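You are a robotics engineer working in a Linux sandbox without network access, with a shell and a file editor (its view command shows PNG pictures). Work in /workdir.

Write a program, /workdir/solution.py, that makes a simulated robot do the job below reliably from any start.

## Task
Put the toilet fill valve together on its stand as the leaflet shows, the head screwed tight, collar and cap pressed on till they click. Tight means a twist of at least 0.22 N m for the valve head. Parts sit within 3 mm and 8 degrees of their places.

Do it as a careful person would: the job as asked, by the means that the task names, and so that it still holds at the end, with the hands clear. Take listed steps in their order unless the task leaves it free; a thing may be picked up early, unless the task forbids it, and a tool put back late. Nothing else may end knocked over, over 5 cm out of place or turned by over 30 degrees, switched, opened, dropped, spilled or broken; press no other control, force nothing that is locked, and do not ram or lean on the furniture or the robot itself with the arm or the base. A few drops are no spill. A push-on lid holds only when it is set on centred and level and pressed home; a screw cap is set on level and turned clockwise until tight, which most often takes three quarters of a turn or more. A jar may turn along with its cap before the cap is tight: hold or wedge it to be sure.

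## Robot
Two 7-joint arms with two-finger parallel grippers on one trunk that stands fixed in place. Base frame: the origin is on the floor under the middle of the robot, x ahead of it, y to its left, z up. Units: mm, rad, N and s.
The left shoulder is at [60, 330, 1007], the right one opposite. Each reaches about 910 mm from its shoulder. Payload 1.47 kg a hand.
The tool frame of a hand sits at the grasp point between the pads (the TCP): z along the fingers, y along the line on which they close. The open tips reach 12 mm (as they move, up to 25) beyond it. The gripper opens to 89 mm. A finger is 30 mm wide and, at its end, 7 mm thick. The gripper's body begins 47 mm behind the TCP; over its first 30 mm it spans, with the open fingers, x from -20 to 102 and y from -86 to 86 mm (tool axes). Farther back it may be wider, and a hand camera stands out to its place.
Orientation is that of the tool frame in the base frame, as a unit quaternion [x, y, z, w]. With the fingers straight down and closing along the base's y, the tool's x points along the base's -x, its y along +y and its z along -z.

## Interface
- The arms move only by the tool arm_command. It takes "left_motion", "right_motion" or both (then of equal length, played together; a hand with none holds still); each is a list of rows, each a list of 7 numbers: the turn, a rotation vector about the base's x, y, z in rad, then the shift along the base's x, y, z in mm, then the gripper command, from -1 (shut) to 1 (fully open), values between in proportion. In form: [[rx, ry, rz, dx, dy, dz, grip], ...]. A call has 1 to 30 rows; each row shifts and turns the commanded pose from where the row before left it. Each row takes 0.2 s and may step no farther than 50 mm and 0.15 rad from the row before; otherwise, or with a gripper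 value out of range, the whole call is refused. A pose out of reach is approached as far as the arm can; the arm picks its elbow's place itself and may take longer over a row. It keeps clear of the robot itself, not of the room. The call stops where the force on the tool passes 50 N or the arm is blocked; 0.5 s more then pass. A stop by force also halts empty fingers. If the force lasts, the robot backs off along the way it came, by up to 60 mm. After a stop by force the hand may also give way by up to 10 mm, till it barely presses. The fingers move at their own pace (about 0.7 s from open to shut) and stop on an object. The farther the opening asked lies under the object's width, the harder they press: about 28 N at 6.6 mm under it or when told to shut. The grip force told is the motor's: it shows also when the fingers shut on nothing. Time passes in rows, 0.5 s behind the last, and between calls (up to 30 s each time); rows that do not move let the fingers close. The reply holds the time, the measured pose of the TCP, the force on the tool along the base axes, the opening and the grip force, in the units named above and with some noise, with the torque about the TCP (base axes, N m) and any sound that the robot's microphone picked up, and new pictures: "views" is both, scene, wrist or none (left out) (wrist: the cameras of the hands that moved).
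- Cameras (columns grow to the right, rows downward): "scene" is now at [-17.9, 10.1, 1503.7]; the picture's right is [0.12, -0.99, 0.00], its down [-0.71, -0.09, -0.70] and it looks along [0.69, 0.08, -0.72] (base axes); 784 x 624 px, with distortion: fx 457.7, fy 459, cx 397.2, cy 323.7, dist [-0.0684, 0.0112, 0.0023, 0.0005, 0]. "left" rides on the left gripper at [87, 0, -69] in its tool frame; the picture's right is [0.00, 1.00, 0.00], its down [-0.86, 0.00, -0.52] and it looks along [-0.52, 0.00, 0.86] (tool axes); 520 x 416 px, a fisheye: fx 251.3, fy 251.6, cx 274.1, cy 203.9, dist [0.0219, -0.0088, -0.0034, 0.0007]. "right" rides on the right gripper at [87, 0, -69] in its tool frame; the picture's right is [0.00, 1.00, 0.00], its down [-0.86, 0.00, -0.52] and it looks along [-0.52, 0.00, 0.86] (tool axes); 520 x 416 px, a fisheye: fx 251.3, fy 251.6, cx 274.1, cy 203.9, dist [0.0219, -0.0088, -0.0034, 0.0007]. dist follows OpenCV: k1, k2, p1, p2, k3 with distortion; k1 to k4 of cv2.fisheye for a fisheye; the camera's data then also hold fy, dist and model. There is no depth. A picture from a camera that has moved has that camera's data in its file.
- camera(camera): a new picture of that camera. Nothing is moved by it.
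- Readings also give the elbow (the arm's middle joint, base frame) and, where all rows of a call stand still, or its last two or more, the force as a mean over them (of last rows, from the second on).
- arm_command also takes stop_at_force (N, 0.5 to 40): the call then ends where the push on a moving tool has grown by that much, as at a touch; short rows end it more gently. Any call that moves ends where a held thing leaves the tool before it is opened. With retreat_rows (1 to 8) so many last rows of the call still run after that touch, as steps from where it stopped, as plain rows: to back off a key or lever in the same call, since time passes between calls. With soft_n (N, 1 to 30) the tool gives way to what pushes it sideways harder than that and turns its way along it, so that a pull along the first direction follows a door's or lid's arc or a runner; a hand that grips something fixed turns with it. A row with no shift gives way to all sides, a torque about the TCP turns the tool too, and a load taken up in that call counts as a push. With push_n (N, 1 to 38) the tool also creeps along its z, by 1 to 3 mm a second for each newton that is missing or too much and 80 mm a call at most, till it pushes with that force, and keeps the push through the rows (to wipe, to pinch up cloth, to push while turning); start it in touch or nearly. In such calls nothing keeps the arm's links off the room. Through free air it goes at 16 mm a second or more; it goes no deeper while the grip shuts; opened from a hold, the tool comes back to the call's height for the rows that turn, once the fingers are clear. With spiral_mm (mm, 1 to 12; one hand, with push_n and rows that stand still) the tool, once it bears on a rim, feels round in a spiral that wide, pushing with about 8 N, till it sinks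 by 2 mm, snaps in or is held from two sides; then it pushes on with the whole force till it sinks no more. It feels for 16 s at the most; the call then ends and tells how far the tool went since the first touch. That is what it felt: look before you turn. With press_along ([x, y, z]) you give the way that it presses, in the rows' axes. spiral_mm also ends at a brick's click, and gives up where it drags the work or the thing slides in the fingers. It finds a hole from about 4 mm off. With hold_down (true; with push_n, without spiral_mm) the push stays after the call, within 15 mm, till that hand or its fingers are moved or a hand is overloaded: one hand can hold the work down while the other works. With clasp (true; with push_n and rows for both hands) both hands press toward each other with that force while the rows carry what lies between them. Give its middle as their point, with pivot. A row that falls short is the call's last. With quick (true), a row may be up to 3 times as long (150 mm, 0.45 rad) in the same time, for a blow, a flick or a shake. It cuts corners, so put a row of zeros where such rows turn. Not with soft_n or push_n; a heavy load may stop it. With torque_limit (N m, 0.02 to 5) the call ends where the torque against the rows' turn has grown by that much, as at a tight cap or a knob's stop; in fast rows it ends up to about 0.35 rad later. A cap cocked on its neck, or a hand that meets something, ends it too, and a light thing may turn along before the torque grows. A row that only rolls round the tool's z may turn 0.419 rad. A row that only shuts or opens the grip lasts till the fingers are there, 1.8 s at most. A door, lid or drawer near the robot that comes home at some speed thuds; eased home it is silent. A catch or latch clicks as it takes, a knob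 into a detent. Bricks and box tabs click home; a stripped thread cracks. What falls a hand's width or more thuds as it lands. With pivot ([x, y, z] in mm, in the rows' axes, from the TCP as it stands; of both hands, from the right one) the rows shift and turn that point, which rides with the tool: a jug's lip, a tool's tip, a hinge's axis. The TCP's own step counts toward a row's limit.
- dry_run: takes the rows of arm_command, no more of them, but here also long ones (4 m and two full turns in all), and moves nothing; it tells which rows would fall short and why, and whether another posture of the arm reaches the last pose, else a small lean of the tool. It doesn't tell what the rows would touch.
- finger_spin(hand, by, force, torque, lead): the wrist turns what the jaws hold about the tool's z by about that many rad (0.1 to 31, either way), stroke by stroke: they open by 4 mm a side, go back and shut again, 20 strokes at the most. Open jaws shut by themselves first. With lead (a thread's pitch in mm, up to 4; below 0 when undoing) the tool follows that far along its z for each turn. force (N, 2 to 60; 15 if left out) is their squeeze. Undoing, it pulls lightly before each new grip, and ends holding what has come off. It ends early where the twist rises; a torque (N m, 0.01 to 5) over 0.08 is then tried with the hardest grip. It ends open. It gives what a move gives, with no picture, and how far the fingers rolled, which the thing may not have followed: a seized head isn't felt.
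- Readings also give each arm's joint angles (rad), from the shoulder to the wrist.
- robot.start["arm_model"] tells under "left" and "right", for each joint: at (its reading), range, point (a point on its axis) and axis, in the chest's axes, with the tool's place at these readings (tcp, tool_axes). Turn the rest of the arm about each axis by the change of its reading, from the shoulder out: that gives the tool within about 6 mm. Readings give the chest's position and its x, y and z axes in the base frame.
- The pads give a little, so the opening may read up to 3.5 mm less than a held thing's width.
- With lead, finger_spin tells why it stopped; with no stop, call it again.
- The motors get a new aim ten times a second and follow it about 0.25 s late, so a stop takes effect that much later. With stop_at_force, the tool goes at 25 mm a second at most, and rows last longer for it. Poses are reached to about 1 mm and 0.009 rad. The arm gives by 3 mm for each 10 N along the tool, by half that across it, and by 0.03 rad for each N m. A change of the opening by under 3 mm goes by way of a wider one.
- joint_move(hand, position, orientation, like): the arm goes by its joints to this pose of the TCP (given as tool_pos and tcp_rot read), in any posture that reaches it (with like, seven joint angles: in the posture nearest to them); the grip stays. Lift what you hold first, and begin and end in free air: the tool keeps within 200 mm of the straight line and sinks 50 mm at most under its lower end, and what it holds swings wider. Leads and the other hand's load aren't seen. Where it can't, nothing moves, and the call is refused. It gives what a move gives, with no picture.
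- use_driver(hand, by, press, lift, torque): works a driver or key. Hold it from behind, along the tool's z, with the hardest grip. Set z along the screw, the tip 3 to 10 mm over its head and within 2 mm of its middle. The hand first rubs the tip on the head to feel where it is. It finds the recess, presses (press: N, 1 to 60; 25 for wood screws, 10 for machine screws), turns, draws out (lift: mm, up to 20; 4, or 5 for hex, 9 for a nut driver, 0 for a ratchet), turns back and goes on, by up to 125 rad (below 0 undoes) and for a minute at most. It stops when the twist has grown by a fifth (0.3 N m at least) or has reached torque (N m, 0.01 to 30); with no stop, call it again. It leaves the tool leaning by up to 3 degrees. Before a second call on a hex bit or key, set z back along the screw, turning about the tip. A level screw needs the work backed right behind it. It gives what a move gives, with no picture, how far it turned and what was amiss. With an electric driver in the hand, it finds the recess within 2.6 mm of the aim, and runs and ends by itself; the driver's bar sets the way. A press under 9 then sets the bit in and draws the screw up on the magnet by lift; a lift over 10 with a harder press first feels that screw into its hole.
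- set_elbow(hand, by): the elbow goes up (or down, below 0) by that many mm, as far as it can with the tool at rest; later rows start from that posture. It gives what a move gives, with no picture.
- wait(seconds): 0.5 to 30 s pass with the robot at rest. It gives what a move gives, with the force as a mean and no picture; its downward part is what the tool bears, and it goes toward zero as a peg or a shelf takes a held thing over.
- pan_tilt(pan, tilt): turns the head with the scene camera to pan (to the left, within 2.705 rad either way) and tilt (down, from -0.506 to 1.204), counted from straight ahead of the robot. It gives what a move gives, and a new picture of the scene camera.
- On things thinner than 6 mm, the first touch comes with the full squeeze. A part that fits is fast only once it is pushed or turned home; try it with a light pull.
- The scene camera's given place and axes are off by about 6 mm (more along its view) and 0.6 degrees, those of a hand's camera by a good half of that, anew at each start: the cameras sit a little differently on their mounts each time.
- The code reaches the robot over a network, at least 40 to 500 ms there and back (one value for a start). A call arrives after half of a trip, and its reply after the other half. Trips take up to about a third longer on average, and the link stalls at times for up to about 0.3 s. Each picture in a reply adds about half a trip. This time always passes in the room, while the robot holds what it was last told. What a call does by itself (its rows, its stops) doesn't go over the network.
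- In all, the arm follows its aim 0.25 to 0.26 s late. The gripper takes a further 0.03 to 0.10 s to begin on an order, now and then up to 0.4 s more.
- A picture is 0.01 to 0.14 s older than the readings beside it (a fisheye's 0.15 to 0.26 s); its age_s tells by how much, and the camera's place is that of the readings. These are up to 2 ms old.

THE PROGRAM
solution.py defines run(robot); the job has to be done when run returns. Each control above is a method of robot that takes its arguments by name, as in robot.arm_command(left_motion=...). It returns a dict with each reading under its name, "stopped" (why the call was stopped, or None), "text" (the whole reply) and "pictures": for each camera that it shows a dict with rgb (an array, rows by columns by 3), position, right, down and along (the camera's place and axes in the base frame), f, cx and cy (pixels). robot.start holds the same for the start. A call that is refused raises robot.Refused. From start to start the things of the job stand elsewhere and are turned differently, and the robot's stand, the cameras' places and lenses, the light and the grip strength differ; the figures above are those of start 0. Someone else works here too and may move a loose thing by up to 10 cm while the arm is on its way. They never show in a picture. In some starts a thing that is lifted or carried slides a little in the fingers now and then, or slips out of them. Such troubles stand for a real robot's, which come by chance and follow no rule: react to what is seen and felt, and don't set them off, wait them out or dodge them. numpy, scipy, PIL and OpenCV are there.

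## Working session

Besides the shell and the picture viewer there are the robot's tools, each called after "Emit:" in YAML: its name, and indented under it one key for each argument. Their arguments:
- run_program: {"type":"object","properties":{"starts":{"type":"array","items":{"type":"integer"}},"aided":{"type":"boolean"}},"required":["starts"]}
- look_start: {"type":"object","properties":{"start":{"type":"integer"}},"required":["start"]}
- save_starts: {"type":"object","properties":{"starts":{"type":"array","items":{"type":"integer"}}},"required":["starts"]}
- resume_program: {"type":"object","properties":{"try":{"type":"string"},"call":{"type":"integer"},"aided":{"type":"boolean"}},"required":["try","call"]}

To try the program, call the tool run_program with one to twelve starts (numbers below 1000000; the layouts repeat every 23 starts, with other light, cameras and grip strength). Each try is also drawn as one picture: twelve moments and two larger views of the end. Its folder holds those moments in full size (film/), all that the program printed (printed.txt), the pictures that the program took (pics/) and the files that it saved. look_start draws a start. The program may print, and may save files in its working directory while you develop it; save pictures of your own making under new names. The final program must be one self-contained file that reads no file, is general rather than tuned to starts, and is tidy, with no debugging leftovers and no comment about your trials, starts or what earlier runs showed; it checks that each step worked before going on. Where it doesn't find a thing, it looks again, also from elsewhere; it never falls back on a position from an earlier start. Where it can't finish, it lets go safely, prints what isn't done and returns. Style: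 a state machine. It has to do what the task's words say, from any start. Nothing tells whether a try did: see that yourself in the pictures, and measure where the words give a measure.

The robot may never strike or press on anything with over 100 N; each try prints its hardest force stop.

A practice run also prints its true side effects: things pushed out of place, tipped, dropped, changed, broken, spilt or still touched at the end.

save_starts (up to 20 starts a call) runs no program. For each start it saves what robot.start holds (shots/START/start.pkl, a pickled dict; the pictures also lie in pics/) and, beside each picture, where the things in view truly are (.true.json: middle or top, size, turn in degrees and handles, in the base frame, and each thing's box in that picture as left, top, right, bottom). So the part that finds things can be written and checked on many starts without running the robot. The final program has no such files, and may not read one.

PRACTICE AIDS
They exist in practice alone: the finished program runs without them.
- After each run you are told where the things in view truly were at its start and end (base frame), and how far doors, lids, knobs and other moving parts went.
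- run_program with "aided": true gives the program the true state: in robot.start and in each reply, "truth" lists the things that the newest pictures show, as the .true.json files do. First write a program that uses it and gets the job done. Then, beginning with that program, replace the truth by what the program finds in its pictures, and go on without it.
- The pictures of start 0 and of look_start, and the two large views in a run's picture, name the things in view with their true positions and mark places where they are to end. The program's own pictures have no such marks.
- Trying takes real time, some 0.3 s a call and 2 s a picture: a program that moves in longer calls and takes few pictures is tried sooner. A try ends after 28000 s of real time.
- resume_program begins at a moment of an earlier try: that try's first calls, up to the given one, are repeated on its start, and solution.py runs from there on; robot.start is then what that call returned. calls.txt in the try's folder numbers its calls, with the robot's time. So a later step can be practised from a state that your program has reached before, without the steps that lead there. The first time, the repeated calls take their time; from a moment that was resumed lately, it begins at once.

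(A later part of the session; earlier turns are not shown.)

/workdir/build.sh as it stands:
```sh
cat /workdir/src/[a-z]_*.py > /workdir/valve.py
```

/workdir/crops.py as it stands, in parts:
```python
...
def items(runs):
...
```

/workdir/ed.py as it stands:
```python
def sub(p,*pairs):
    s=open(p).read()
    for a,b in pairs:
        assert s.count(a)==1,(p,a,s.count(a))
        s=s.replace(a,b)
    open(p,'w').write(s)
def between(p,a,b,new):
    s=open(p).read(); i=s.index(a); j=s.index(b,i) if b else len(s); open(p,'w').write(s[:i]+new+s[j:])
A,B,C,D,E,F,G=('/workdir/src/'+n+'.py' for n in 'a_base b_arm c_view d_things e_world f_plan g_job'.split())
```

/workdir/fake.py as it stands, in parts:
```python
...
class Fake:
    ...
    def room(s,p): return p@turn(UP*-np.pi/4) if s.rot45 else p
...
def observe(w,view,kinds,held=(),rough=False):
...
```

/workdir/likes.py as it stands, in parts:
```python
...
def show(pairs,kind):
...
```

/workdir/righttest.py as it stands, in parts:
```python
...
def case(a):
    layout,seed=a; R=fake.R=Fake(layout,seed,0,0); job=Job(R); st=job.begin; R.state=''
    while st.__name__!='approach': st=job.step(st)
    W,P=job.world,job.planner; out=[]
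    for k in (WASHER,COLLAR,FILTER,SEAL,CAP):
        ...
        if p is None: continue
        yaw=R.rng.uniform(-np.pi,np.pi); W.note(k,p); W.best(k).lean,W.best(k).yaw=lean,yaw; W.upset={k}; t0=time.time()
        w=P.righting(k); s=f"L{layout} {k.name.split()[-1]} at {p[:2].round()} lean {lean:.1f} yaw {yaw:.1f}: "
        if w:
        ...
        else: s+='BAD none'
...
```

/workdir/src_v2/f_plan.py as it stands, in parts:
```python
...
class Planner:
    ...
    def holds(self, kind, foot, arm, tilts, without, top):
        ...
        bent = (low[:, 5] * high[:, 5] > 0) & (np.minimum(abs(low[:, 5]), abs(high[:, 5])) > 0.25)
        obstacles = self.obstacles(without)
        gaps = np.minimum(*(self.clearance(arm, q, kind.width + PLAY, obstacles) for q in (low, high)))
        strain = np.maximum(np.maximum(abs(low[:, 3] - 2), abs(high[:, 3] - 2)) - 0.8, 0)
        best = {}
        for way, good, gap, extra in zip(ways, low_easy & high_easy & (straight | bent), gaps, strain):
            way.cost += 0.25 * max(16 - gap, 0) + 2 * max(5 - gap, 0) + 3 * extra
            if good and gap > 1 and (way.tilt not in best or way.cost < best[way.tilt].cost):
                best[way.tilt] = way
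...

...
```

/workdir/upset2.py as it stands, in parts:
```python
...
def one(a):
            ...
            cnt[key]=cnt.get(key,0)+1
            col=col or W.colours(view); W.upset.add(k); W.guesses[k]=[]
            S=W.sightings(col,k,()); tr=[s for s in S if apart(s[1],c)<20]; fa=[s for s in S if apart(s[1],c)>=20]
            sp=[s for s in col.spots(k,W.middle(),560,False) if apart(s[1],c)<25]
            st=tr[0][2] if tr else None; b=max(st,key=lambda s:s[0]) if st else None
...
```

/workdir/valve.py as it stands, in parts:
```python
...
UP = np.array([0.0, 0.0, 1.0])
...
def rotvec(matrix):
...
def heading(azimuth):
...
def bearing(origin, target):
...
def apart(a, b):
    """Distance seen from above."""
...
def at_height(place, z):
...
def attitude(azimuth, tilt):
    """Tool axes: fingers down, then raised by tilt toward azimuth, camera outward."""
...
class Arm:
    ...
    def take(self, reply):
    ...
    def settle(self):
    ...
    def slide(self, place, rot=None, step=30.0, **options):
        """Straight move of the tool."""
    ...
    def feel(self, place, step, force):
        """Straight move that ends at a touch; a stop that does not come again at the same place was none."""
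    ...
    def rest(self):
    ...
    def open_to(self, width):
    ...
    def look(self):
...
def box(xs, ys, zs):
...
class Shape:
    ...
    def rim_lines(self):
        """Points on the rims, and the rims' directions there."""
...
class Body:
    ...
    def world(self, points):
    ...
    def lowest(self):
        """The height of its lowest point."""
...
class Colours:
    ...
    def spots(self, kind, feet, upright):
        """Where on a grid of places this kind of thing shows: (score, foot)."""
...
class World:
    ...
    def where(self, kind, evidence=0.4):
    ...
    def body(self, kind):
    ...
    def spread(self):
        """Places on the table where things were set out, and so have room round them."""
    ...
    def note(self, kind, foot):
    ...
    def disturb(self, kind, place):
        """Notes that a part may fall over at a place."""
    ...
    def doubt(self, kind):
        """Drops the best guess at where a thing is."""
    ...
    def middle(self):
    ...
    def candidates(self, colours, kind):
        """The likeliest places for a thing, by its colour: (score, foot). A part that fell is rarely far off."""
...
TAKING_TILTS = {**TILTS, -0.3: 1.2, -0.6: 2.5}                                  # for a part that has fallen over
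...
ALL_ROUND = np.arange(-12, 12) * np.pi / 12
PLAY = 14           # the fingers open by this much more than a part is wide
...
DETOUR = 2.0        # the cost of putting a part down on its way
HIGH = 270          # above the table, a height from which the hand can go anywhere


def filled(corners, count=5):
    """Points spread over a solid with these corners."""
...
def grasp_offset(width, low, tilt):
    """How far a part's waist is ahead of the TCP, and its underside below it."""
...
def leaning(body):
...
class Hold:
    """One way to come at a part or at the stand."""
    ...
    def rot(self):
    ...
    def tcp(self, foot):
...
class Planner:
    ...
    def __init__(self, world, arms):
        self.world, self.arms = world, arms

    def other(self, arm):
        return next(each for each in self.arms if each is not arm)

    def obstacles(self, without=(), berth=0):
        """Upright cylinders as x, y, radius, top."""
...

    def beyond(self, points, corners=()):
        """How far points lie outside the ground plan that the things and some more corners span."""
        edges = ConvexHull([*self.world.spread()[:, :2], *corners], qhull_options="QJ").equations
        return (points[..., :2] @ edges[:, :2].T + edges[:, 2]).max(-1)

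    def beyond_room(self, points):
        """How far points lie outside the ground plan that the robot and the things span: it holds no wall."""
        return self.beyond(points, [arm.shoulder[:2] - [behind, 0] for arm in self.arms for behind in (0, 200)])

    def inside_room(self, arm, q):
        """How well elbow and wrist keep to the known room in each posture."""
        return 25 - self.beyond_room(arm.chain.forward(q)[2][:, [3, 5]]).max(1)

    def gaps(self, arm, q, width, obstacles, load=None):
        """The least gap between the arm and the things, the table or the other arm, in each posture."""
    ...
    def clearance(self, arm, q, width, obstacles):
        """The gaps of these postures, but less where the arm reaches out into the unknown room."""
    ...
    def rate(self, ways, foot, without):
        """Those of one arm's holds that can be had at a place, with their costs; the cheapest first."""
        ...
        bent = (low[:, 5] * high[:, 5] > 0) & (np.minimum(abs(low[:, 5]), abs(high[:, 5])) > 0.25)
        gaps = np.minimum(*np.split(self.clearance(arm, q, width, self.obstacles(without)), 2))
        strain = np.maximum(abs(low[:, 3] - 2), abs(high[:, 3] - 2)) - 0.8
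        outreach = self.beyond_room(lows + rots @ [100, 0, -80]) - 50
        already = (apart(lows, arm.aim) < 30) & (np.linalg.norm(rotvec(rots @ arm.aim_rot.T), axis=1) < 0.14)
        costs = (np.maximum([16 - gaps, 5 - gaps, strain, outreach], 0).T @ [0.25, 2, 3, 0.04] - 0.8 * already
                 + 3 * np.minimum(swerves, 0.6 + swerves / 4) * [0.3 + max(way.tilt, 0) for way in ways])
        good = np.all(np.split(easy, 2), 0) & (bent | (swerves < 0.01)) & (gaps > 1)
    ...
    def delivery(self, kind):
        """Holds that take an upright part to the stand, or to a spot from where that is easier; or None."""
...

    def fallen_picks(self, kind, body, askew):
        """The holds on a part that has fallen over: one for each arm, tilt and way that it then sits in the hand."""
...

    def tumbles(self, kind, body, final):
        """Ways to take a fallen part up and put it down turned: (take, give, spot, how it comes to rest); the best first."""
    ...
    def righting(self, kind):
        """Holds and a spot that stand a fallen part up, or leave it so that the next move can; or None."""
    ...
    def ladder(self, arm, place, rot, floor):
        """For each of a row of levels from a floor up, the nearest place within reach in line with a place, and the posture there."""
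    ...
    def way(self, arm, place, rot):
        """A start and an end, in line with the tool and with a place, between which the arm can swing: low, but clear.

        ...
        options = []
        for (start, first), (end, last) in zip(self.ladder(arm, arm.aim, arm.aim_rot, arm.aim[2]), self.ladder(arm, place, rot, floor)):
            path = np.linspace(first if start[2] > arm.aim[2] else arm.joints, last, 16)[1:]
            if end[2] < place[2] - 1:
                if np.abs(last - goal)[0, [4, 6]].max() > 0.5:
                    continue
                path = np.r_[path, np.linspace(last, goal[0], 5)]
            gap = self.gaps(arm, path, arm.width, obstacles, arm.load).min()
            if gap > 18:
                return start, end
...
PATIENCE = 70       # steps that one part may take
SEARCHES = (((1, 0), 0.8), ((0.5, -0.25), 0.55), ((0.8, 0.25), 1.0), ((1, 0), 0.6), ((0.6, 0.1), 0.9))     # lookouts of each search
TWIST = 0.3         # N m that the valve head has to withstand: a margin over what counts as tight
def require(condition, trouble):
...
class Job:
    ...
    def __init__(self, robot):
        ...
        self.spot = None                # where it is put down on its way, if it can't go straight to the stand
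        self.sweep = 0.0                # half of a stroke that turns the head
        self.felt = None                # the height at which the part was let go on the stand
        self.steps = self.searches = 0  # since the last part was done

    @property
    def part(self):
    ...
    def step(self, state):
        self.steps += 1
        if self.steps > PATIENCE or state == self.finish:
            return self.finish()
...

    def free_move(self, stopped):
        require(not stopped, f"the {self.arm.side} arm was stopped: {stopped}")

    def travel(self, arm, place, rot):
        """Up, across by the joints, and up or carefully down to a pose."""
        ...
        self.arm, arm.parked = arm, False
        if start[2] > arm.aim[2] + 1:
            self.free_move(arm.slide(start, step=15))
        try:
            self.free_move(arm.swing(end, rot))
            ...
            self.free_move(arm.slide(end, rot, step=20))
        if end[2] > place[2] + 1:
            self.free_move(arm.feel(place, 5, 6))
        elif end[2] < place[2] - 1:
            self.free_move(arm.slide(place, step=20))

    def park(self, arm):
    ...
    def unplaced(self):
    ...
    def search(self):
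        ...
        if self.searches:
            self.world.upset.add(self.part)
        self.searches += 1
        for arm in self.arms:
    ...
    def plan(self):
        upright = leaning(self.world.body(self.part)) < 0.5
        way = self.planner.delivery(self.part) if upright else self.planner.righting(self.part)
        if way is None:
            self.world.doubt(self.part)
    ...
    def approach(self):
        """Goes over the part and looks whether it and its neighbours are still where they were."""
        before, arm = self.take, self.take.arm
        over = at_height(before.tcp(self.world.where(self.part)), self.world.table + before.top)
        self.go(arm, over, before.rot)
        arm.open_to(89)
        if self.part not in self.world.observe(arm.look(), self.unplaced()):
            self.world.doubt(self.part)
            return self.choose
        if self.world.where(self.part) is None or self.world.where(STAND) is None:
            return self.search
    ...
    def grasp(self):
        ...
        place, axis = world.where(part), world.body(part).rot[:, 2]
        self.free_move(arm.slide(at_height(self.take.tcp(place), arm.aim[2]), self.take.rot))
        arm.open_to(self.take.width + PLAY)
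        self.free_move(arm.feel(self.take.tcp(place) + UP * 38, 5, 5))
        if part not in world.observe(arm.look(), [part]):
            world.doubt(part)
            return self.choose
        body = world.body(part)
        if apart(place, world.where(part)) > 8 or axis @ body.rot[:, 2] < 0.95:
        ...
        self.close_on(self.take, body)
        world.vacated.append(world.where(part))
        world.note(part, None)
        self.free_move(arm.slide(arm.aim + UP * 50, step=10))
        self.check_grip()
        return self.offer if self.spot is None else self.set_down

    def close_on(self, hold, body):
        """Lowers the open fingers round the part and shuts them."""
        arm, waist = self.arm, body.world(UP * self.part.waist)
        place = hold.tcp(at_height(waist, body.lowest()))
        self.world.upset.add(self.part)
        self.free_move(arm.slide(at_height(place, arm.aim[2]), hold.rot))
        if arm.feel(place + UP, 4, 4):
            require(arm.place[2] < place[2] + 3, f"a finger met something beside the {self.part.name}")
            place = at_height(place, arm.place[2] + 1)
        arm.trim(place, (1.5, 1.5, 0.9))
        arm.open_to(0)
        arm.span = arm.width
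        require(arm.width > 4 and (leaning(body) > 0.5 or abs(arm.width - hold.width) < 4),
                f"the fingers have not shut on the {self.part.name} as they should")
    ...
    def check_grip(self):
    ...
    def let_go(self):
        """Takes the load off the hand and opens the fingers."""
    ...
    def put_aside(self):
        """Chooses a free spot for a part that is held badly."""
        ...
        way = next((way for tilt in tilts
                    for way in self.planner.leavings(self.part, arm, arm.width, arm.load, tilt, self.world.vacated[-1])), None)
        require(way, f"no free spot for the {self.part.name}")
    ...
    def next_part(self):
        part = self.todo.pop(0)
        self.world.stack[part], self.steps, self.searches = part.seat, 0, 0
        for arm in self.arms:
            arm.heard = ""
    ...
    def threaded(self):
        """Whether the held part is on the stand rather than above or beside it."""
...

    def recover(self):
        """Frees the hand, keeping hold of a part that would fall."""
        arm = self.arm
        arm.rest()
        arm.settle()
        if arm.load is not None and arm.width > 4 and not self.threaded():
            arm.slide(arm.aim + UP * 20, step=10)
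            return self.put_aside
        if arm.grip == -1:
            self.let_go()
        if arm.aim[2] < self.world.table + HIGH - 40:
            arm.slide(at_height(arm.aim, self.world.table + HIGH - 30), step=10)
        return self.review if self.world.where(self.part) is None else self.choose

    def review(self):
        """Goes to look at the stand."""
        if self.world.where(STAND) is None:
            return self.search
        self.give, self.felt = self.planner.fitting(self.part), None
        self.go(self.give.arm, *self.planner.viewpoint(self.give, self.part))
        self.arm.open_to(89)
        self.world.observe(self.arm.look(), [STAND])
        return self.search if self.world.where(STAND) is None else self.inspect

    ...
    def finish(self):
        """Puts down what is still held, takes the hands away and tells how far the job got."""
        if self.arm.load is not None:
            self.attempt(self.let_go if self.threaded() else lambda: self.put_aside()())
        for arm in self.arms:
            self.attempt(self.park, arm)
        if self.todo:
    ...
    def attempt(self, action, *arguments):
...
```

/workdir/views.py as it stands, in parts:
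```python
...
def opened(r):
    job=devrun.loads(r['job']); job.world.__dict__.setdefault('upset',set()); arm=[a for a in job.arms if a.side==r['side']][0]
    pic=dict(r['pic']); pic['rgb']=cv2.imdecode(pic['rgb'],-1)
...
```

View /workdir/m.png

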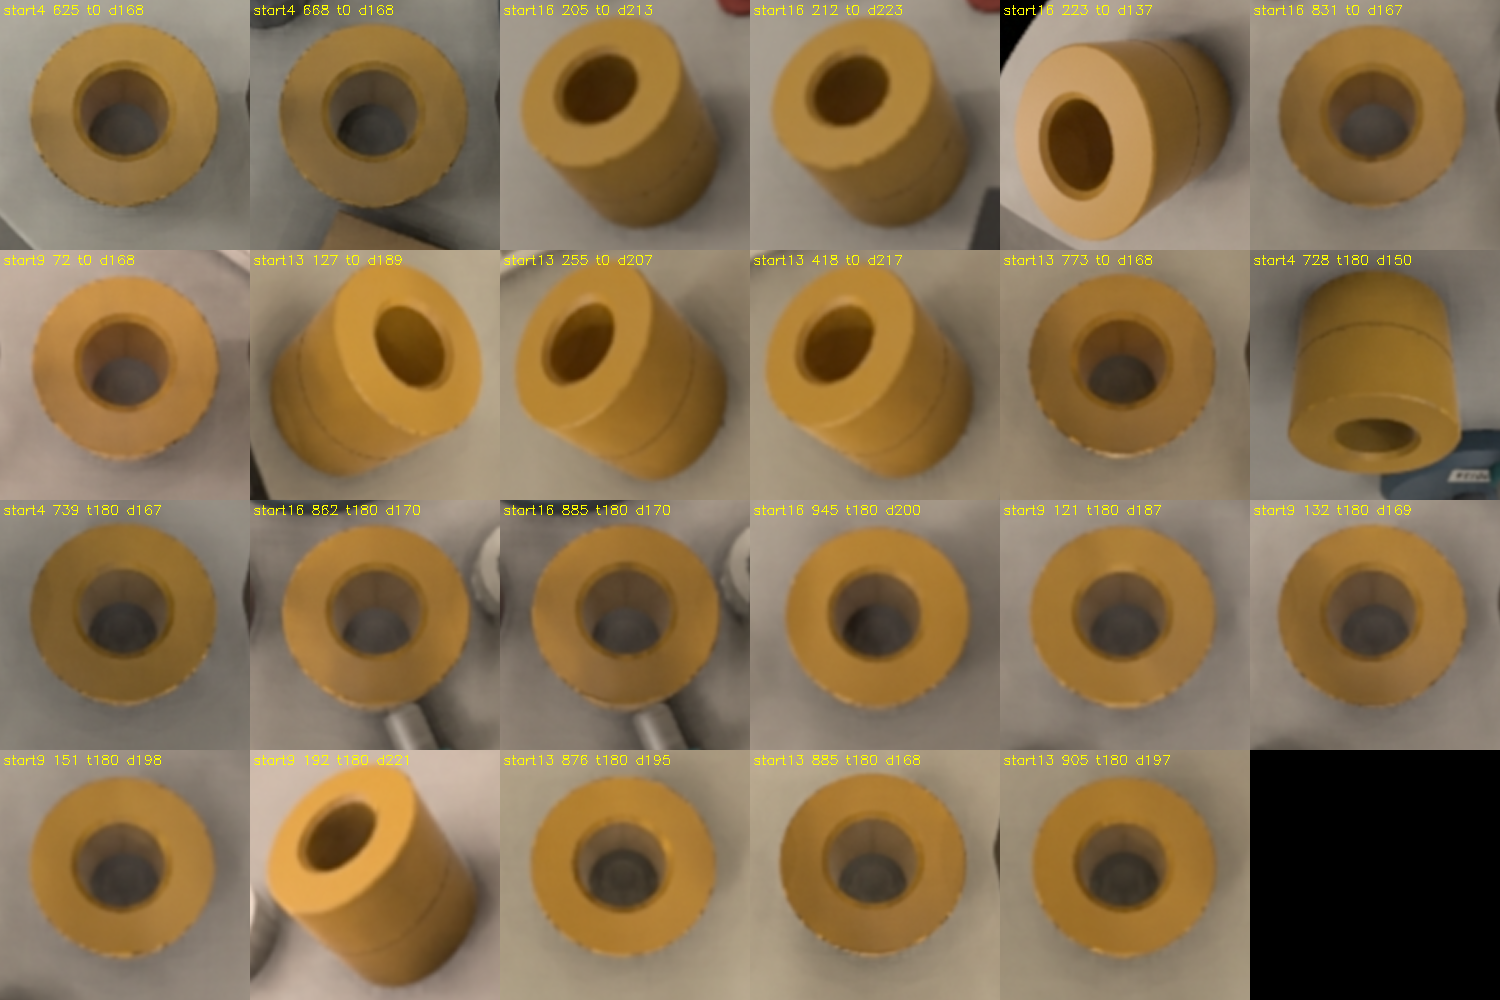

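```bash
cd /workdir; export OMP_NUM_THREADS=1; python - <<'EOF'
from ed import *
sub(F,("""HIGH = 270          # above the table, a height from which the hand can go anywhere
""","""HIGH = 270          # above the table, a height from which the hand can go anywhere
PEEK = 38           # above its hold, the height from which the hand takes a last look at a part
CAMERA = np.array([87.0, 0.0, -69.0])       # in the tool's frame
"""),
("""        self.world, self.arms = world, arms

    def other""","""        self.world, self.arms = world, arms
        self.failed = []        # the holds that have been tried in vain on the present part, with its places

    def other"""),
("""    def beyond(self, points, corners=()):
        \"\"\"How far points lie outside the ground plan that the things and some more corners span.\"\"\"
        edges = ConvexHull([*self.world.spread()[:, :2], *corners], qhull_options="QJ").equations
        return (points[..., :2] @ edges[:, :2].T + edges[:, 2]).max(-1)

    def beyond_room(self, points):
        \"\"\"How far points lie outside the ground plan that the robot and the things span: it holds no wall.\"\"\"
        return self.beyond(points, [arm.shoulder[:2] - [behind, 0] for arm in self.arms for behind in (0, 200)])
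""","""    def beyond(self, points, corners=()):
        \"\"\"How far points lie outside the ground plan that the things and some more corners span.\"\"\"
        edges = ConvexHull([*self.world.spread()[:, :2], *corners], qhull_options="QJ").equations
        return (points[..., :2] @ edges[:, :2].T + edges[:, 2]).max(-1)

    def beyond_room(self, points):
        \"\"\"How far points lie outside the ground plan that the robot and the things span: it holds no wall.\"\"\"
        return self.beyond(points, [arm.shoulder[:2] - [behind, 0] for arm in self.arms for behind in (0, 200)])

    def pulled_in(self, arm, place):
        \"\"\"A place of the tool, drawn toward the robot as far as it takes to be near the known room.\"\"\"
        places = place - np.outer(np.arange(0, 300, 10), heading(bearing(-arm.shoulder * [1, 0.5, 0], place)))
        return places[np.argmax(self.beyond_room(places) < 45)]
"""),
("""        gaps = np.minimum(*np.split(self.clearance(arm, q, width, self.obstacles(without)), 2))
""","""        obstacles = self.obstacles(without)
        gaps = np.minimum(*np.split(self.clearance(arm, q, width, obstacles), 2))
        sight = np.linspace(lows + rots @ CAMERA + UP * PEEK, foot + UP * 10, 12)[:-1, :, None]
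        blind = ((apart(sight, obstacles) < obstacles[:, 2]) & (sight[..., 2] < obstacles[:, 3])).any((0, 2))
        failures = sum(np.linalg.norm(rotvec(rots @ hold.rot.T), axis=1) < 0.35
                       for hold, place in self.failed if hold.arm is arm and apart(place, foot) < 25)
"""),
("""@ [0.25, 2, 3, 0.04] - 0.8 * already
""","""@ [0.25, 2, 3, 0.04] + 3 * (blind + failures) - 0.8 * already
"""),
("""        outreach = self.beyond_room(lows + rots @ [100, 0, -80]) - 50""","""        outreach = self.beyond_room(lows + rots @ CAMERA) - 40"""))
between(F,"    def fallen_picks(self","    def tumbles(",'''    def fallen_picks(self, kind, body, cramped):
        """The holds on a part that has fallen over: one for each arm, tilt and way that it then sits in the hand.

        Where it is cramped, the fingers may come from any side, with less play and with their edges.
        """
        waist, axis, best = body.world(UP * kind.waist), body.rot[:, 2], {}
        width = 2 * apart(body.world(kind.shape.rim_lines()[0]), waist).max() - 5 if cramped else 2 * kind.shape.radius - 1
        offsets = {tilt: np.array(grasp_offset(width, max(2, waist[2] - body.lowest() - 10), tilt)) for tilt in TAKING_TILTS}
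        along = bearing((0, 0), axis) + box((0, np.pi), (0, 0.12, -0.12), [0]).sum(1)
        for arm, (top, extra) in product(self.arms, ((200, 0), (120, 1))):
            ways = [Hold(arm, tilt, azimuth, width, offsets[tilt] + [shift, 0], top,
                         cost + extra + 0.5 * arm.parked + 12 * abs(attitude(azimuth, 0)[:, 1] @ axis) + 0.3 * abs(shift))
                    for tilt, cost in TAKING_TILTS.items() for shift in ((0, 7, -7) if cramped else (0,))
                    for azimuth in (bearing(arm.shoulder, waist) + ALL_ROUND if cramped or abs(axis[2]) > 0.9 else along)]
            for way in self.rate(ways, at_height(waist, body.lowest()), [kind]):
                key = arm, way.tilt, heading(way.azimuth) @ axis > 0.5
                best[key] = min(best.get(key, way), way, key=lambda each: each.cost)
        return list(best.values())

''')
sub(F,("""        for (start, first), (end, last) in zip(self.ladder(arm, arm.aim, arm.aim_rot, arm.aim[2]), self.ladder(arm, place, rot, floor)):
            path = np.linspace(first if start[2] > arm.aim[2] else arm.joints, last, 16)[1:]
""","""        starts = self.ladder(arm, self.pulled_in(arm, arm.aim), arm.aim_rot, arm.aim[2])
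        for (start, first), (end, last) in zip(starts, self.ladder(arm, self.pulled_in(arm, place), rot, floor)):
            path = np.linspace(arm.joints if np.array_equal(start, arm.aim) else first, last, 16)[1:]
"""),
("""\"\"\"A start and an end, in line with the tool and with a place, between which the arm can swing: low, but clear.""",
 """\"\"\"A start near the tool and an end near a place, between which the arm can swing: low, but clear."""))

sub(G,("""        self.steps = self.searches = 0  # since the last part was done
""","""        self.steps = self.searches = self.knocks = 0    # since the last part was done
"""),
("""        if self.steps > PATIENCE or state == self.finish:""","""        if self.steps > PATIENCE or self.knocks > KNOCKS or state == self.finish:"""),
("""SEARCHES = (""","""KNOCKS = 6          # unexpected touches that one part may cost
SEARCHES = ("""),
("""    def free_move(self, stopped):
        require(not stopped, f"the {self.arm.side} arm was stopped: {stopped}")
""","""    def free_move(self, stopped):
        self.knocks += any(cause in (stopped or "") for cause in ("force", "blocked"))
        require(not stopped, f"the {self.arm.side} arm was stopped: {stopped}")
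"""),
("""        \"\"\"Up, across by the joints, and up or carefully down to a pose.\"\"\"""","""        \"\"\"Up and in, across by the joints, and carefully out and down to a pose.\"\"\""""),
("""        if start[2] > arm.aim[2] + 1:
            self.free_move(arm.slide(start, step=15))
""","""        for corner in (at_height(arm.aim, start[2]), start):
            if np.linalg.norm(corner - arm.aim) > 1:
                self.free_move(arm.slide(corner, step=15))
"""),
("""        if end[2] > place[2] + 1:
            self.free_move(arm.feel(place, 5, 6))
        elif end[2] < place[2] - 1:
            self.free_move(arm.slide(place, step=20))
""","""        if end[2] < place[2] - 1:
            self.free_move(arm.slide(at_height(end, place[2]), step=20))
        for corner in (at_height(place, arm.aim[2]), place):
            if np.linalg.norm(corner - arm.aim) > 1:
                self.free_move(arm.feel(corner, 5, 6))
"""),
("""            self.world.upset.add(self.part)
        self.searches += 1""","""            self.world.upset.setdefault(self.part, self.world.middle())
        self.searches += 1"""),
("""        way = self.planner.delivery(self.part) if upright else self.planner.righting(self.part)
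""","""        way = upright and self.planner.delivery(self.part) or self.planner.righting(self.part)
"""),
("""        before, arm = self.take, self.take.arm
        over = at_height(before.tcp(self.world.where(self.part)), self.world.table + before.top)
""","""        before, arm = self.take, self.take.arm
        self.trying = before, self.world.where(self.part)
        over = at_height(before.tcp(self.world.where(self.part)), self.world.table + before.top)
"""),
("""        if self.part not in self.world.observe(arm.look(), self.unplaced()):
            self.world.doubt(self.part)
            return self.choose
""","""        if self.part not in self.world.observe(arm.look(), self.unplaced()):
            return self.rethink
"""),
("""        self.free_move(arm.slide(at_height(self.take.tcp(place), arm.aim[2]), self.take.rot))
        arm.open_to(self.take.width + PLAY)
        self.free_move(arm.feel(self.take.tcp(place) + UP * 38, 5, 5))
        if part not in world.observe(arm.look(), [part]):
            world.doubt(part)
            return self.choose
""","""        self.free_move(arm.slide(at_height(self.take.tcp(place), arm.aim[2]), self.take.rot))
        arm.open_to(self.take.width + PLAY)
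        self.free_move(arm.feel(self.take.tcp(place) + UP * PEEK, 5, 5))
        if part not in world.observe(arm.look(), [part]):
            return self.rethink
"""),
("""        world.vacated.append(world.where(part))
        world.note(part, None)
        self.free_move(arm.slide(arm.aim + UP * 50, step=10))
        self.check_grip()
        return self.offer if self.spot is None else self.set_down
""","""        world.note(part, None)
        self.free_move(arm.slide(arm.aim + UP * 50, step=10))
        self.check_grip()
        self.trying = None
        return self.offer if self.spot is None else self.set_down

    def rethink(self):
        \"\"\"Doubts the place and the hold from which the part did not show.\"\"\"
        self.world.doubt(self.part)
        self.give_up_hold()
        return self.choose

    def give_up_hold(self):
        if self.trying:
            self.planner.failed.append(self.trying)
        self.trying = None
"""),
("""        self.world.upset.add(self.part)
        self.free_move(arm.slide(at_height(place, arm.aim[2]), hold.rot))""","""        self.world.disturb(self.part, waist)
        self.free_move(arm.slide(at_height(place, arm.aim[2]), hold.rot))"""),
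("""        require(arm.width > 4 and (leaning(body) > 0.5 or abs(arm.width - hold.width) < 4),""",
 """        require(arm.width > 4 and (leaning(body) > 0.5 or hold.width != self.part.width or abs(arm.width - hold.width) < 4),"""),
("""tilt, self.world.vacated[-1])), None)""","""tilt, self.world.upset[self.part])), None)"""),
("""        self.sweep = 0.0   ""","""        self.trying = None              # the hold and the place at which the hand is about to take it
        self.sweep = 0.0   """),
("""        self.world.stack[part], self.steps, self.searches = part.seat, 0, 0
""","""        self.world.stack[part], self.planner.failed = part.seat, []
        self.steps = self.searches = self.knocks = 0
"""))
between(G,"    def recover(self):","    def review(self):",'''    def recover(self):
        """Frees the hand, keeping hold of a part that would fall."""
        self.give_up_hold()
        if not self.withdraw():
            return self.put_aside
        return self.review if self.world.where(self.part) is None else self.choose

    def withdraw(self):
        """Lifts the hand, opened first unless it holds a loose part; tells whether it is empty."""
        arm = self.arm
        arm.rest()
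        arm.settle()
        if arm.load is not None and arm.width > 4 and not self.threaded():
            arm.slide(arm.aim + UP * 20, step=10)
            return False
        if arm.grip == -1:
            self.world.disturb(self.part, arm.place)
            self.let_go()
        if arm.aim[2] < self.world.table + HIGH - 40:
            arm.slide(at_height(arm.aim, self.world.table + HIGH - 30), step=10)
        return True

''')
sub(G,("""        if self.arm.load is not None:
            self.attempt(self.let_go if self.threaded() else lambda: self.put_aside()())
        for arm in self.arms:
""","""        for _ in range(2):
            if self.arm.grip == -1:
                self.attempt(lambda: self.withdraw() or self.put_aside()())
        for arm in self.arms:
"""))
sub('/workdir/views.py',("job.world.__dict__.setdefault('upset',set());","W=job.world; W.upset=W.upset if isinstance(getattr(W,'upset',0),dict) else {k:W.middle() for k in getattr(W,'upset',())}; job.planner.__dict__.setdefault('failed',[]);"))
sub('/workdir/upset2.py',("W.upset.add(k);","W.upset[k]=c+[80,60,0];"),("col.spots(k,W.middle(),560,False)","W.candidates(col,k)"))
sub('/workdir/righttest.py',("W.upset={k}","W.upset={k:p}"))
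EOF
sh build.sh; cat fake.py; time python upset2.py collar 1 all | cut -c1-150
```

```text
"""kinematic stand-in with truth for perception: finds dead ends of planner and state machine"""
from dev import *
import valve,io,contextlib,collections
class Refused(Exception): pass
class Fake:
    Refused=Refused
    def __init__(s,layout,seed,moves,drops):
        s.rng=np.random.default_rng(seed); st=pickle.load(open(f'shots/{layout}/start.pkl','rb')); s.start=st
        T=layouts.layout(layout); s.T=T
        s.foot={k:at_height(T['valve stand' if k is STAND else k.name]['centre'],740) for k in THINGS}
        s.pose={k:(0,0) for k in THINGS}; s.rot45=layout in(14,19); s.on={}; s.held=None; s.turned=0; s.heard=''; s.moves=moves; s.drops=drops; s.notes=[]; s.n=0
        s.a={}
        for side in('left','right'):
            c=Chain(st,side); q=np.array(st[side+'_joint angles']); p,R,_,_=c.forward(q[None])
            s.a[side]=dict(c=c,q=q,aim=p[0],R=R[0],p=p[0],w=88.6,F=0)
        s.start={**st,**s.reply(),'pictures':{'scene':'scene'}}; s.worst=(99,''); s.elbow=1e9
    def room(s,p): return p@turn(UP*-np.pi/4) if s.rot45 else p
    def reply(s,stopped=None):
        r=dict(stopped=stopped,text=s.heard); s.heard=''
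        for side,a in s.a.items():
            r.update({side+'_tool_pos':a['p'],side+'_tcp_rot':Rotation.from_matrix(a['R']).as_quat(),side+'_joint angles':a['q'],side+'_grip_width':a['w'],side+'_force':UP*a['F'],side+'_wrist_torque':np.zeros(3)})
        return r
    def free_place(s,k,near,dist):
        for _ in range(200):
            p=near+heading(s.rng.uniform(0,7))*s.rng.uniform(dist/2,dist); r=s.room(p)
            if 525+k.shape.radius<r[0]<850 and -400<r[1]<380 and not(r[0]>790-k.shape.radius and abs(r[1]-s.room(np.array(s.T.get('leaflet',{'centre':[0,900,0]})['centre']))[1])<200) and all(apart(p,f)>k.shape.radius+o.shape.radius+25 for o,f in s.foot.items() if o is not k and o not in s.on): return at_height(p,740)
    def place(s,k): return s.foot[STAND]+UP*s.on[k] if k in s.on else s.foot[k]
    def check(s,side,qs,what):
        a=s.a[side]; tcp,tool,j,_=a['c'].forward(qs); s.elbow=min(s.elbow,s.room(j[:,3])[:,1].min())
        pts=(hand_points(a['w'])@tool.transpose(0,2,1)+tcp[:,None]).reshape(-1,3)
        if pts[:,2].min()<739: s.notes.append(f'TABLE {what} {s.state}')
        for k in THINGS:
            if s.held and s.held[0] is k: continue
            f=s.place(k)
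            if s.pose[k][0]:
                b=k.resting(f,*s.pose[k]); n=k.shape.holds((pts-b.foot)@b.rot).sum()
                if n>2: s.notes.append(f'HIT fallen {k.name} {what} {s.state}')
                continue
            for r,lo,hi in ([(58,0,20),(12,0,165)] if k is STAND else [(6,0,17)] if k is SEAL else [(k.shape.radius,0,k.shape.height)]):
                g=np.maximum(apart(pts,f)-r,np.maximum(pts[:,2]-f[2]-hi,f[2]+lo-pts[:,2])).min()
                if g<-2.5 and g<s.worst[0]: s.worst=(round(g,1),f'{what} {k.name} in {s.state}')
    def joint_move(s,hand,position,orientation,like):
        a=s.a[hand]; s.n+=1; R=Rotation.from_quat(orientation).as_matrix(); q=np.array(like)
        p,t,_,_=a['c'].forward(q[None])
        if np.linalg.norm(p[0]-position)>3: raise Refused('unreachable')
        s.check(hand,np.linspace(a['q'],q,12),'swing'); a.update(q=q,aim=np.array(position),p=np.array(position),R=R)
        if s.held and s.held[1]==hand:
            s.foot[s.held[0]]=a['p']+R@s.held[2].foot
            if s.rng.random()<s.drops:
                k=s.held[0]; p=s.free_place(k,s.foot[k],70)
                if p is not None: s.foot[k]=p; s.held=None; a['w']=0; s.pose[k]=([0,np.pi,k.lying if k is not WASHER else np.pi][s.rng.integers(3)],s.rng.uniform(0,6.28)); s.notes.append(f'drop {k.name.split()[-1]} {s.pose[k][0]:.1f}')
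        if s.rng.random()<s.moves:
            ks=[k for k in PARTS if k not in s.on and not(s.held and s.held[0] is k)]; k=STAND if s.rng.random()<0.5 or not ks else ks[0]
            p=s.free_place(k,s.foot[k],100)
            if p is not None and min(apart(p,x['p']) if x['p'][2]<990 else 999 for x in s.a.values())>(150 if k is STAND else 0): s.foot[k]=p; s.notes.append('move '+k.name.split()[-1])
        return s.reply()
    def wait(s,seconds): s.n+=1; return s.reply()
    def camera(s,camera): s.n+=1; return dict(pictures={camera:camera})
    def arm_command(s,stop_at_force=None,torque_limit=None,**kw):
        (name,rows),=kw.items(); side=name.split('_')[0]; a=s.a[side]; s.n+=1; stopped=None; poses=[]
        for row in np.array(rows):
            a['aim']=a['aim']+row[3:6]; a['R']=turn(row[:3])@a['R']; a['p']=a['aim'].copy(); a['F']=0
            if s.held and s.held[1]==side:
                k=s.held[0]; b=Body(k.shape,a['p']+a['R']@s.held[2].foot,a['R']@s.held[2].rot); f=at_height(b.foot,b.lowest()); over=apart(f,s.foot[STAND])<6
                floor=740+(s.on.get(k,k.rest) if over else 0)
                if f[2]<floor:
                    a['F']=(floor-f[2])*1.1; a['p'][2]+=floor-f[2]
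                    if over and k.fixing=='click' and a['F']>12 and s.on.get(k)!=k.seat: s.heard='heard: snap'; s.on[k]=k.seat
                    if stop_at_force and a['F']>stop_at_force: stopped='force'
                s.foot[k]=a['p']+a['R']@s.held[2].foot
                if k is HEAD and k in s.on:
                    s.turned=min(19,s.turned-row[2]); s.on[k]=158-6*s.turned/19
                    if torque_limit and s.turned>=19: stopped='torque'
            poses.append((a['p'],a['R']))
            if stopped: a['aim']=a['p'].copy(); a['F']=0; break
        poses=poses[::-3][::-1]; q,easy=a['c'].inverse(*zip(*poses)); p=a['c'].forward(q)[0]
        if np.linalg.norm(p[-1]-a['p'])>3: s.notes.append('SHORT '+s.state); stopped='short'; a['aim']=p[-1].copy(); a['p']=p[-1].copy()
        s.check(side,q,'slide'); a['q']=q[-1]; w=(rows[-1][6]+1)*44.5
        if s.held and s.held[1]==side:
            k=s.held[0]
            if w>a['w']:
                b=Body(k.shape,a['p']+a['R']@s.held[2].foot,a['R']@s.held[2].rot); lean=np.arccos(np.clip(b.rot[2,2],-1,1))
                s.held=None; a['w']=w; a['F']=0; tip={WASHER:1.3,COLLAR:1.18,CUP:.83,FILTER:.33,HEAD:.88,SEAL:1.2,CAP:.95}[k]
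                if s.pose[k][0]: s.notes.append(f'tumble {k.name.split()[-1]} {s.pose[k][0]:.1f}->{lean:.1f} fall {b.lowest()-740:.0f}')
                s.pose[k]=(0,0) if lean<tip else (k.lying,bearing((0,0),b.rot[:,2])) if lean<k.lying+0.35 and k is not WASHER else (np.pi,0); s.foot[k]=b.world(UP*k.waist*(lean>0.05))
                if apart(s.foot[k],s.foot[STAND])<6: s.on.setdefault(k,k.rest)
                else: s.foot[k][2]=740
        else:
            a['w']=w
            for k in PARTS[::-1]:
                b=k.resting(s.place(k),*s.pose[k]); wd=2*k.shape.radius-1 if s.pose[k][0] else k.width
                g=(b.world(UP*(k.waist if s.pose[k][0] else k.low+4))-a['p'])@a['R']
                if w<1 and abs(g[0])<16 and abs(g[1])<8 and -12<g[2]<finger_tip(wd)+1: s.held=(k,side,b.within(a['p'],a['R'])); a['w']=wd; break
        return s.reply(stopped)
R=None
class FView:
    def __init__(s,pic,mount=None,arm=None): s.arm=arm
    def sees(s,p):
        if s.arm is None: return True
        d=(p-s.arm.place)@s.arm.rot-[87,0,-69]; c=unit(d)@[-0.52,0,0.86]; down=unit(d)@[-0.86,0,-0.52]
        return c>np.cos(0.85) and down<0.6 and np.linalg.norm(d)<520
valve.View=FView
def observe(w,view,kinds,held=(),rough=False):
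    out=[]
    for k in kinds:
        there=k not in R.on and not(R.held and R.held[0] is k)
        if there and view.sees(R.foot[k]): w.note(k,R.foot[k].copy()); g=w.best(k); g.lean,g.yaw=R.pose[k]; out.append(k)
        elif w.where(k) is not None and view.sees(w.where(k)): w.note(k,None)
    return out
World.observe=observe
World.height_on_stand=lambda w,v,k,lo,hi: float(np.clip(R.on[k],lo,hi)) if k in R.on and lo-2<R.on[k]<hi+2 and apart(w.where(STAND),R.foot[STAND])<6 else None
valve.locate=lambda v,b,o,reach:(R.foot[STAND].copy(),0.9) if apart(b[0].foot,R.foot[STAND])<reach else (b[0].foot,0.1)
valve.fit_held=lambda v,b,*a:(b,0.9)
valve.calibrate=lambda v,f,b,t:(np.zeros(6),R.foot[STAND].copy(),0.2)
def trial(args,verbose=False):
    global R
    R=Fake(*args); job=Job(R); st=job.begin; out=io.StringIO(); n=0
    with contextlib.redirect_stdout(sys.stdout if verbose else out):
        while st:
            R.state=st.__name__; n+=1
            if verbose: print(R.state,job.todo[0].name if job.todo else '',job.arm.side,job.arm.aim,job.world.where(STAND),R.notes[-1:])
            st=job.step(st)
    c=collections.Counter(l[9:60] for l in out.getvalue().split('\n') if l.startswith('Set'))
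    return f"{args[:2]} {'ok  ' if not job.todo else 'FAIL '+job.todo[0].name} steps={n} calls={R.n} elbow={R.elbow:.0f} {R.worst if R.worst[0]<0 else ''} {R.notes or ''} {dict(c) or ''}",job
def one(a): return trial(a)[0]
if __name__=='__main__':
    import multiprocessing as mp
    seed,moves,drops=int(sys.argv[1]),float(sys.argv[2]),float(sys.argv[3])
    if len(sys.argv)>4: print(trial((int(sys.argv[4]),seed*100+int(sys.argv[4]),moves,drops),True)[0])
    else:
        with mp.Pool(2) as p:
            for r in p.imap(one,[(l,seed*100+l,moves,drops) for l in range(23)]): print(r,flush=True)
34_start14   101 collar t  0 d141 spot 0.73 score 0.52 lean   0 fits [1.18 1.06 0.2 ] | false 0.00 fit 0.00 None 
35_start5    496 collar t  0 d142 spot 0.48 score 0.00 lean  -1 fits 0 | false 0.00 fit 0.00 None 
35_start16   439 collar t  0 d142 spot 0.63 score 0.44 lean   0 fits [1.17 1.06 0.54] | false 0.00 fit 0.00 None 
35_start13   286 collar t  0 d168 spot 0.51 score 0.51 lean   0 fits [1.84 1.75 0.4 ] | false 0.00 fit 0.00 None 
35_start13   317 collar t  0 d200 spot 0.74 score 0.74 lean   0 fits [1.98 1.86 0.31] | false 0.00 fit 0.00 None 
35_start5    491 collar t  0 d254 spot 0.78 score 0.78 lean   0 fits [1.96 1.82 0.49] | false 0.46 fit 1.34 [773. 171.] 
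34_start14    92 collar t  0 d301 spot 0.85 score 0.85 lean   0 fits [2.08 1.93 0.38] | false 0.00 fit 0.00 None 
35_start13   281 collar t  0 d301 spot 0.72 score 0.72 lean   0 fits [2.09 1.93 0.53] | false 0.00 fit 0.00 None 
35_start16   421 collar t  0 d315 spot 0.81 score 0.81 lean   0 fits [1.91 1.76 0.34] | false 0.00 fit 0.00 None 
35_start13   273 collar t  0 d317 spot 0.87 score 0.87 lean   0 fits [1.9  1.77 0.59] | false 0.16 fit 0.93 [881.  42.] 
35_start5    459 collar t  0 d329 spot 0.82 score 0.82 lean   0 fits [1.76 1.6  0.7 ] | false 0.23 fit 1.04 [836. 103.] 
35_start4     80 collar t  0 d336 spot 0.85 score 0.85 lean   0 fits [1.85 1.7  0.78] | false 0.00 fit 0.00 None 
35_start5    475 collar t  0 d445 spot 0.82 score 0.82 lean   0 fits [1.58 1.4  0.79] | false 0.00 fit 0.00 None 
35_start7    579 collar t 14 d304 spot 0.87 score 0.82 lean   0 fits [1.35 1.15 0.52] | false 0.52 fit 1.34 [799. 136.] 
35_start7    320 collar t 14 d319 spot 0.81 score 0.53 lean   0 fits [1.12 0.99 0.6 ] | false 0.00 fit 0.00 None 
35_start16   470 collar t 90 d147 spot 0.00 score 0.00 lean  -1 fits 0 | false 0.00 fit 0.00 None 
35_start5    525 collar t 90 d149 spot 0.00 score 0.00 lean  -1 fits 0 | false 0.00 fit 0.00 None 
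35_start16   459 collar t 90 d187 spot 0.46 score 0.46 lean  90 fits [ 0.02 -0.08  1.4 ] | false 0.00 fit 0.00 None 
35_start5    516 collar t 90 d188 spot 0.54 score 0.49 lean  90 fits [ 0.07 -0.09  1.32] | false 0.00 fit 0.00 None 
35_start1    793 collar t 90 d226 spot 0.40 score 0.00 lean  -1 fits 0 | false 0.32 fit 1.48 [909. -16.] 
35_start5    816 collar t 90 d227 spot 0.47 score 0.26 lean  90 fits [ 0.08 -0.04  1.05] | false 0.00 fit 0.00 None 
35_start16   465 collar t 90 d262 spot 0.52 score 0.25 lean  90 fits [0.18 0.04 0.98] | false 0.13 fit 0.84 [666. -44.] 
35_start5    520 collar t 90 d263 spot 0.51 score 0.41 lean  90 fits [0.17 0.02 1.24] | false 0.00 fit 0.00 None 
35_start1   1025 collar t 90 d301 spot 0.50 score 0.26 lean  90 fits [0.22 0.06 1.02] | false 0.13 fit 0.79 [824. -14.] 
35_start1    763 collar t 90 d319 spot 0.51 score 0.42 lean  90 fits [0.18 0.02 1.27] | false 0.00 fit 0.00 None 
35_start5    588 collar t 90 d355 spot 0.46 score 0.44 lean  90 fits [ 0.09 -0.07  1.36] | false 0.26 fit 1.16 [774. 185.] 
35_start5    844 collar t 90 d388 spot 0.00 score 0.00 lean  -1 fits 0 | false 0.00 fit 0.00 None 
35_start16   480 collar t 90 d393 spot 0.52 score 0.52 lean  90 fits [0.33 0.18 1.9 ] | false 0.37 fit 1.29 [659. -33.] 
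35_start1    771 collar t 90 d466 spot 0.45 score 0.00 lean  -1 fits 0 | false 0.00 fit 0.00 None 
35_start16   913 collar t180 d129 spot 0.00 score 0.00 lean  -1 fits 0 | false 0.00 fit 0.00 None 
35_start5    551 collar t180 d168 spot 0.82 score 0.82 lean 180 fits [1.81 2.31 0.61] | false 0.00 fit 0.00 None 
33_start0    164 collar t180 d192 spot 0.56 score 0.56 lean 180 fits [1.8  2.29 0.36] | false 0.00 fit 0.00 None 
33_start20   132 collar t180 d193 spot 0.84 score 0.84 lean 180 fits [1.98 2.46 0.45] | false 0.18 fit 0.94 [1264.  206.] 
35_start5    542 collar t180 d198 spot 0.77 score 0.77 lean 180 fits [1.99 2.48 0.42] | false 0.28 fit 1.17 [ 675. -101.] 
35_start16   831 collar t180 d296 spot 0.88 score 0.88 lean   0 fits [1.43 1.29 0.84] | false 0.00 fit 0.00 None WRONG
35_start5    546 collar t180 d301 spot 0.86 score 0.86 lean   0 fits [2.06 1.97 0.43] | false 0.16 fit 0.85 [770. 268.] WRONG
33_start0    160 collar t180 d301 spot 0.83 score 0.83 lean 180 fits [1.98 2.08 0.41] | false 0.26 fit 0.96 [804. 291.] 
33_start20   128 collar t180 d301 spot 0.85 score 0.85 lean 180 fits [2.07 2.09 0.59] | false 0.00 fit 0.00 None 
35_start9    671 collar t180 d316 spot 0.69 score 0.69 lean   0 fits [1.75 1.61 0.48] | false 0.47 fit 1.95 [706. 102.] WRONG
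35_start9    663 collar t180 d317 spot 0.69 score 0.69 lean   0 fits [1.74 1.66 0.62] | false 0.47 fit 1.98 [706. 102.] WRONG
33_start20   124 collar t180 d377 spot 0.83 score 0.83 lean   0 fits [1.87 1.72 0.57] | false 0.21 fit 1.00 [805. 238.] WRONG
35_start16   715 collar t180 d397 spot 0.86 score 0.86 lean   0 fits [1.49 1.34 0.69] | false 0.40 fit 1.32 [659. -33.] WRONG
33_start0    156 collar t180 d405 spot 0.85 score 0.85 lean   0 fits [1.72 1.57 0.67] | false 0.00 fit 0.00 None WRONG
35_start16   735 collar t180 d431 spot 0.87 score 0.87 lean   0 fits [1.52 1.37 0.73] | false 0.33 fit 1.18 [661. -27.] WRONG
33_start0    229 collar t180 d466 spot 0.81 score 0.81 lean   0 fits [1.63 1.48 0.89] | false 0.00 fit 0.00 None WRONG
35_start9    812 collar t180 d470 spot 0.40 score 0.00 lean  -1 fits 0 | false 0.18 fit 1.03 [738. 382.] 
33_start20   326 collar t180 d474 spot 0.82 score 0.82 lean   0 fits [1.5  1.35 0.72] | false 0.00 fit 0.00 None WRONG
22 of 47
real	1m48.779s
user	3m25.916s
sys	0m5.920s
```

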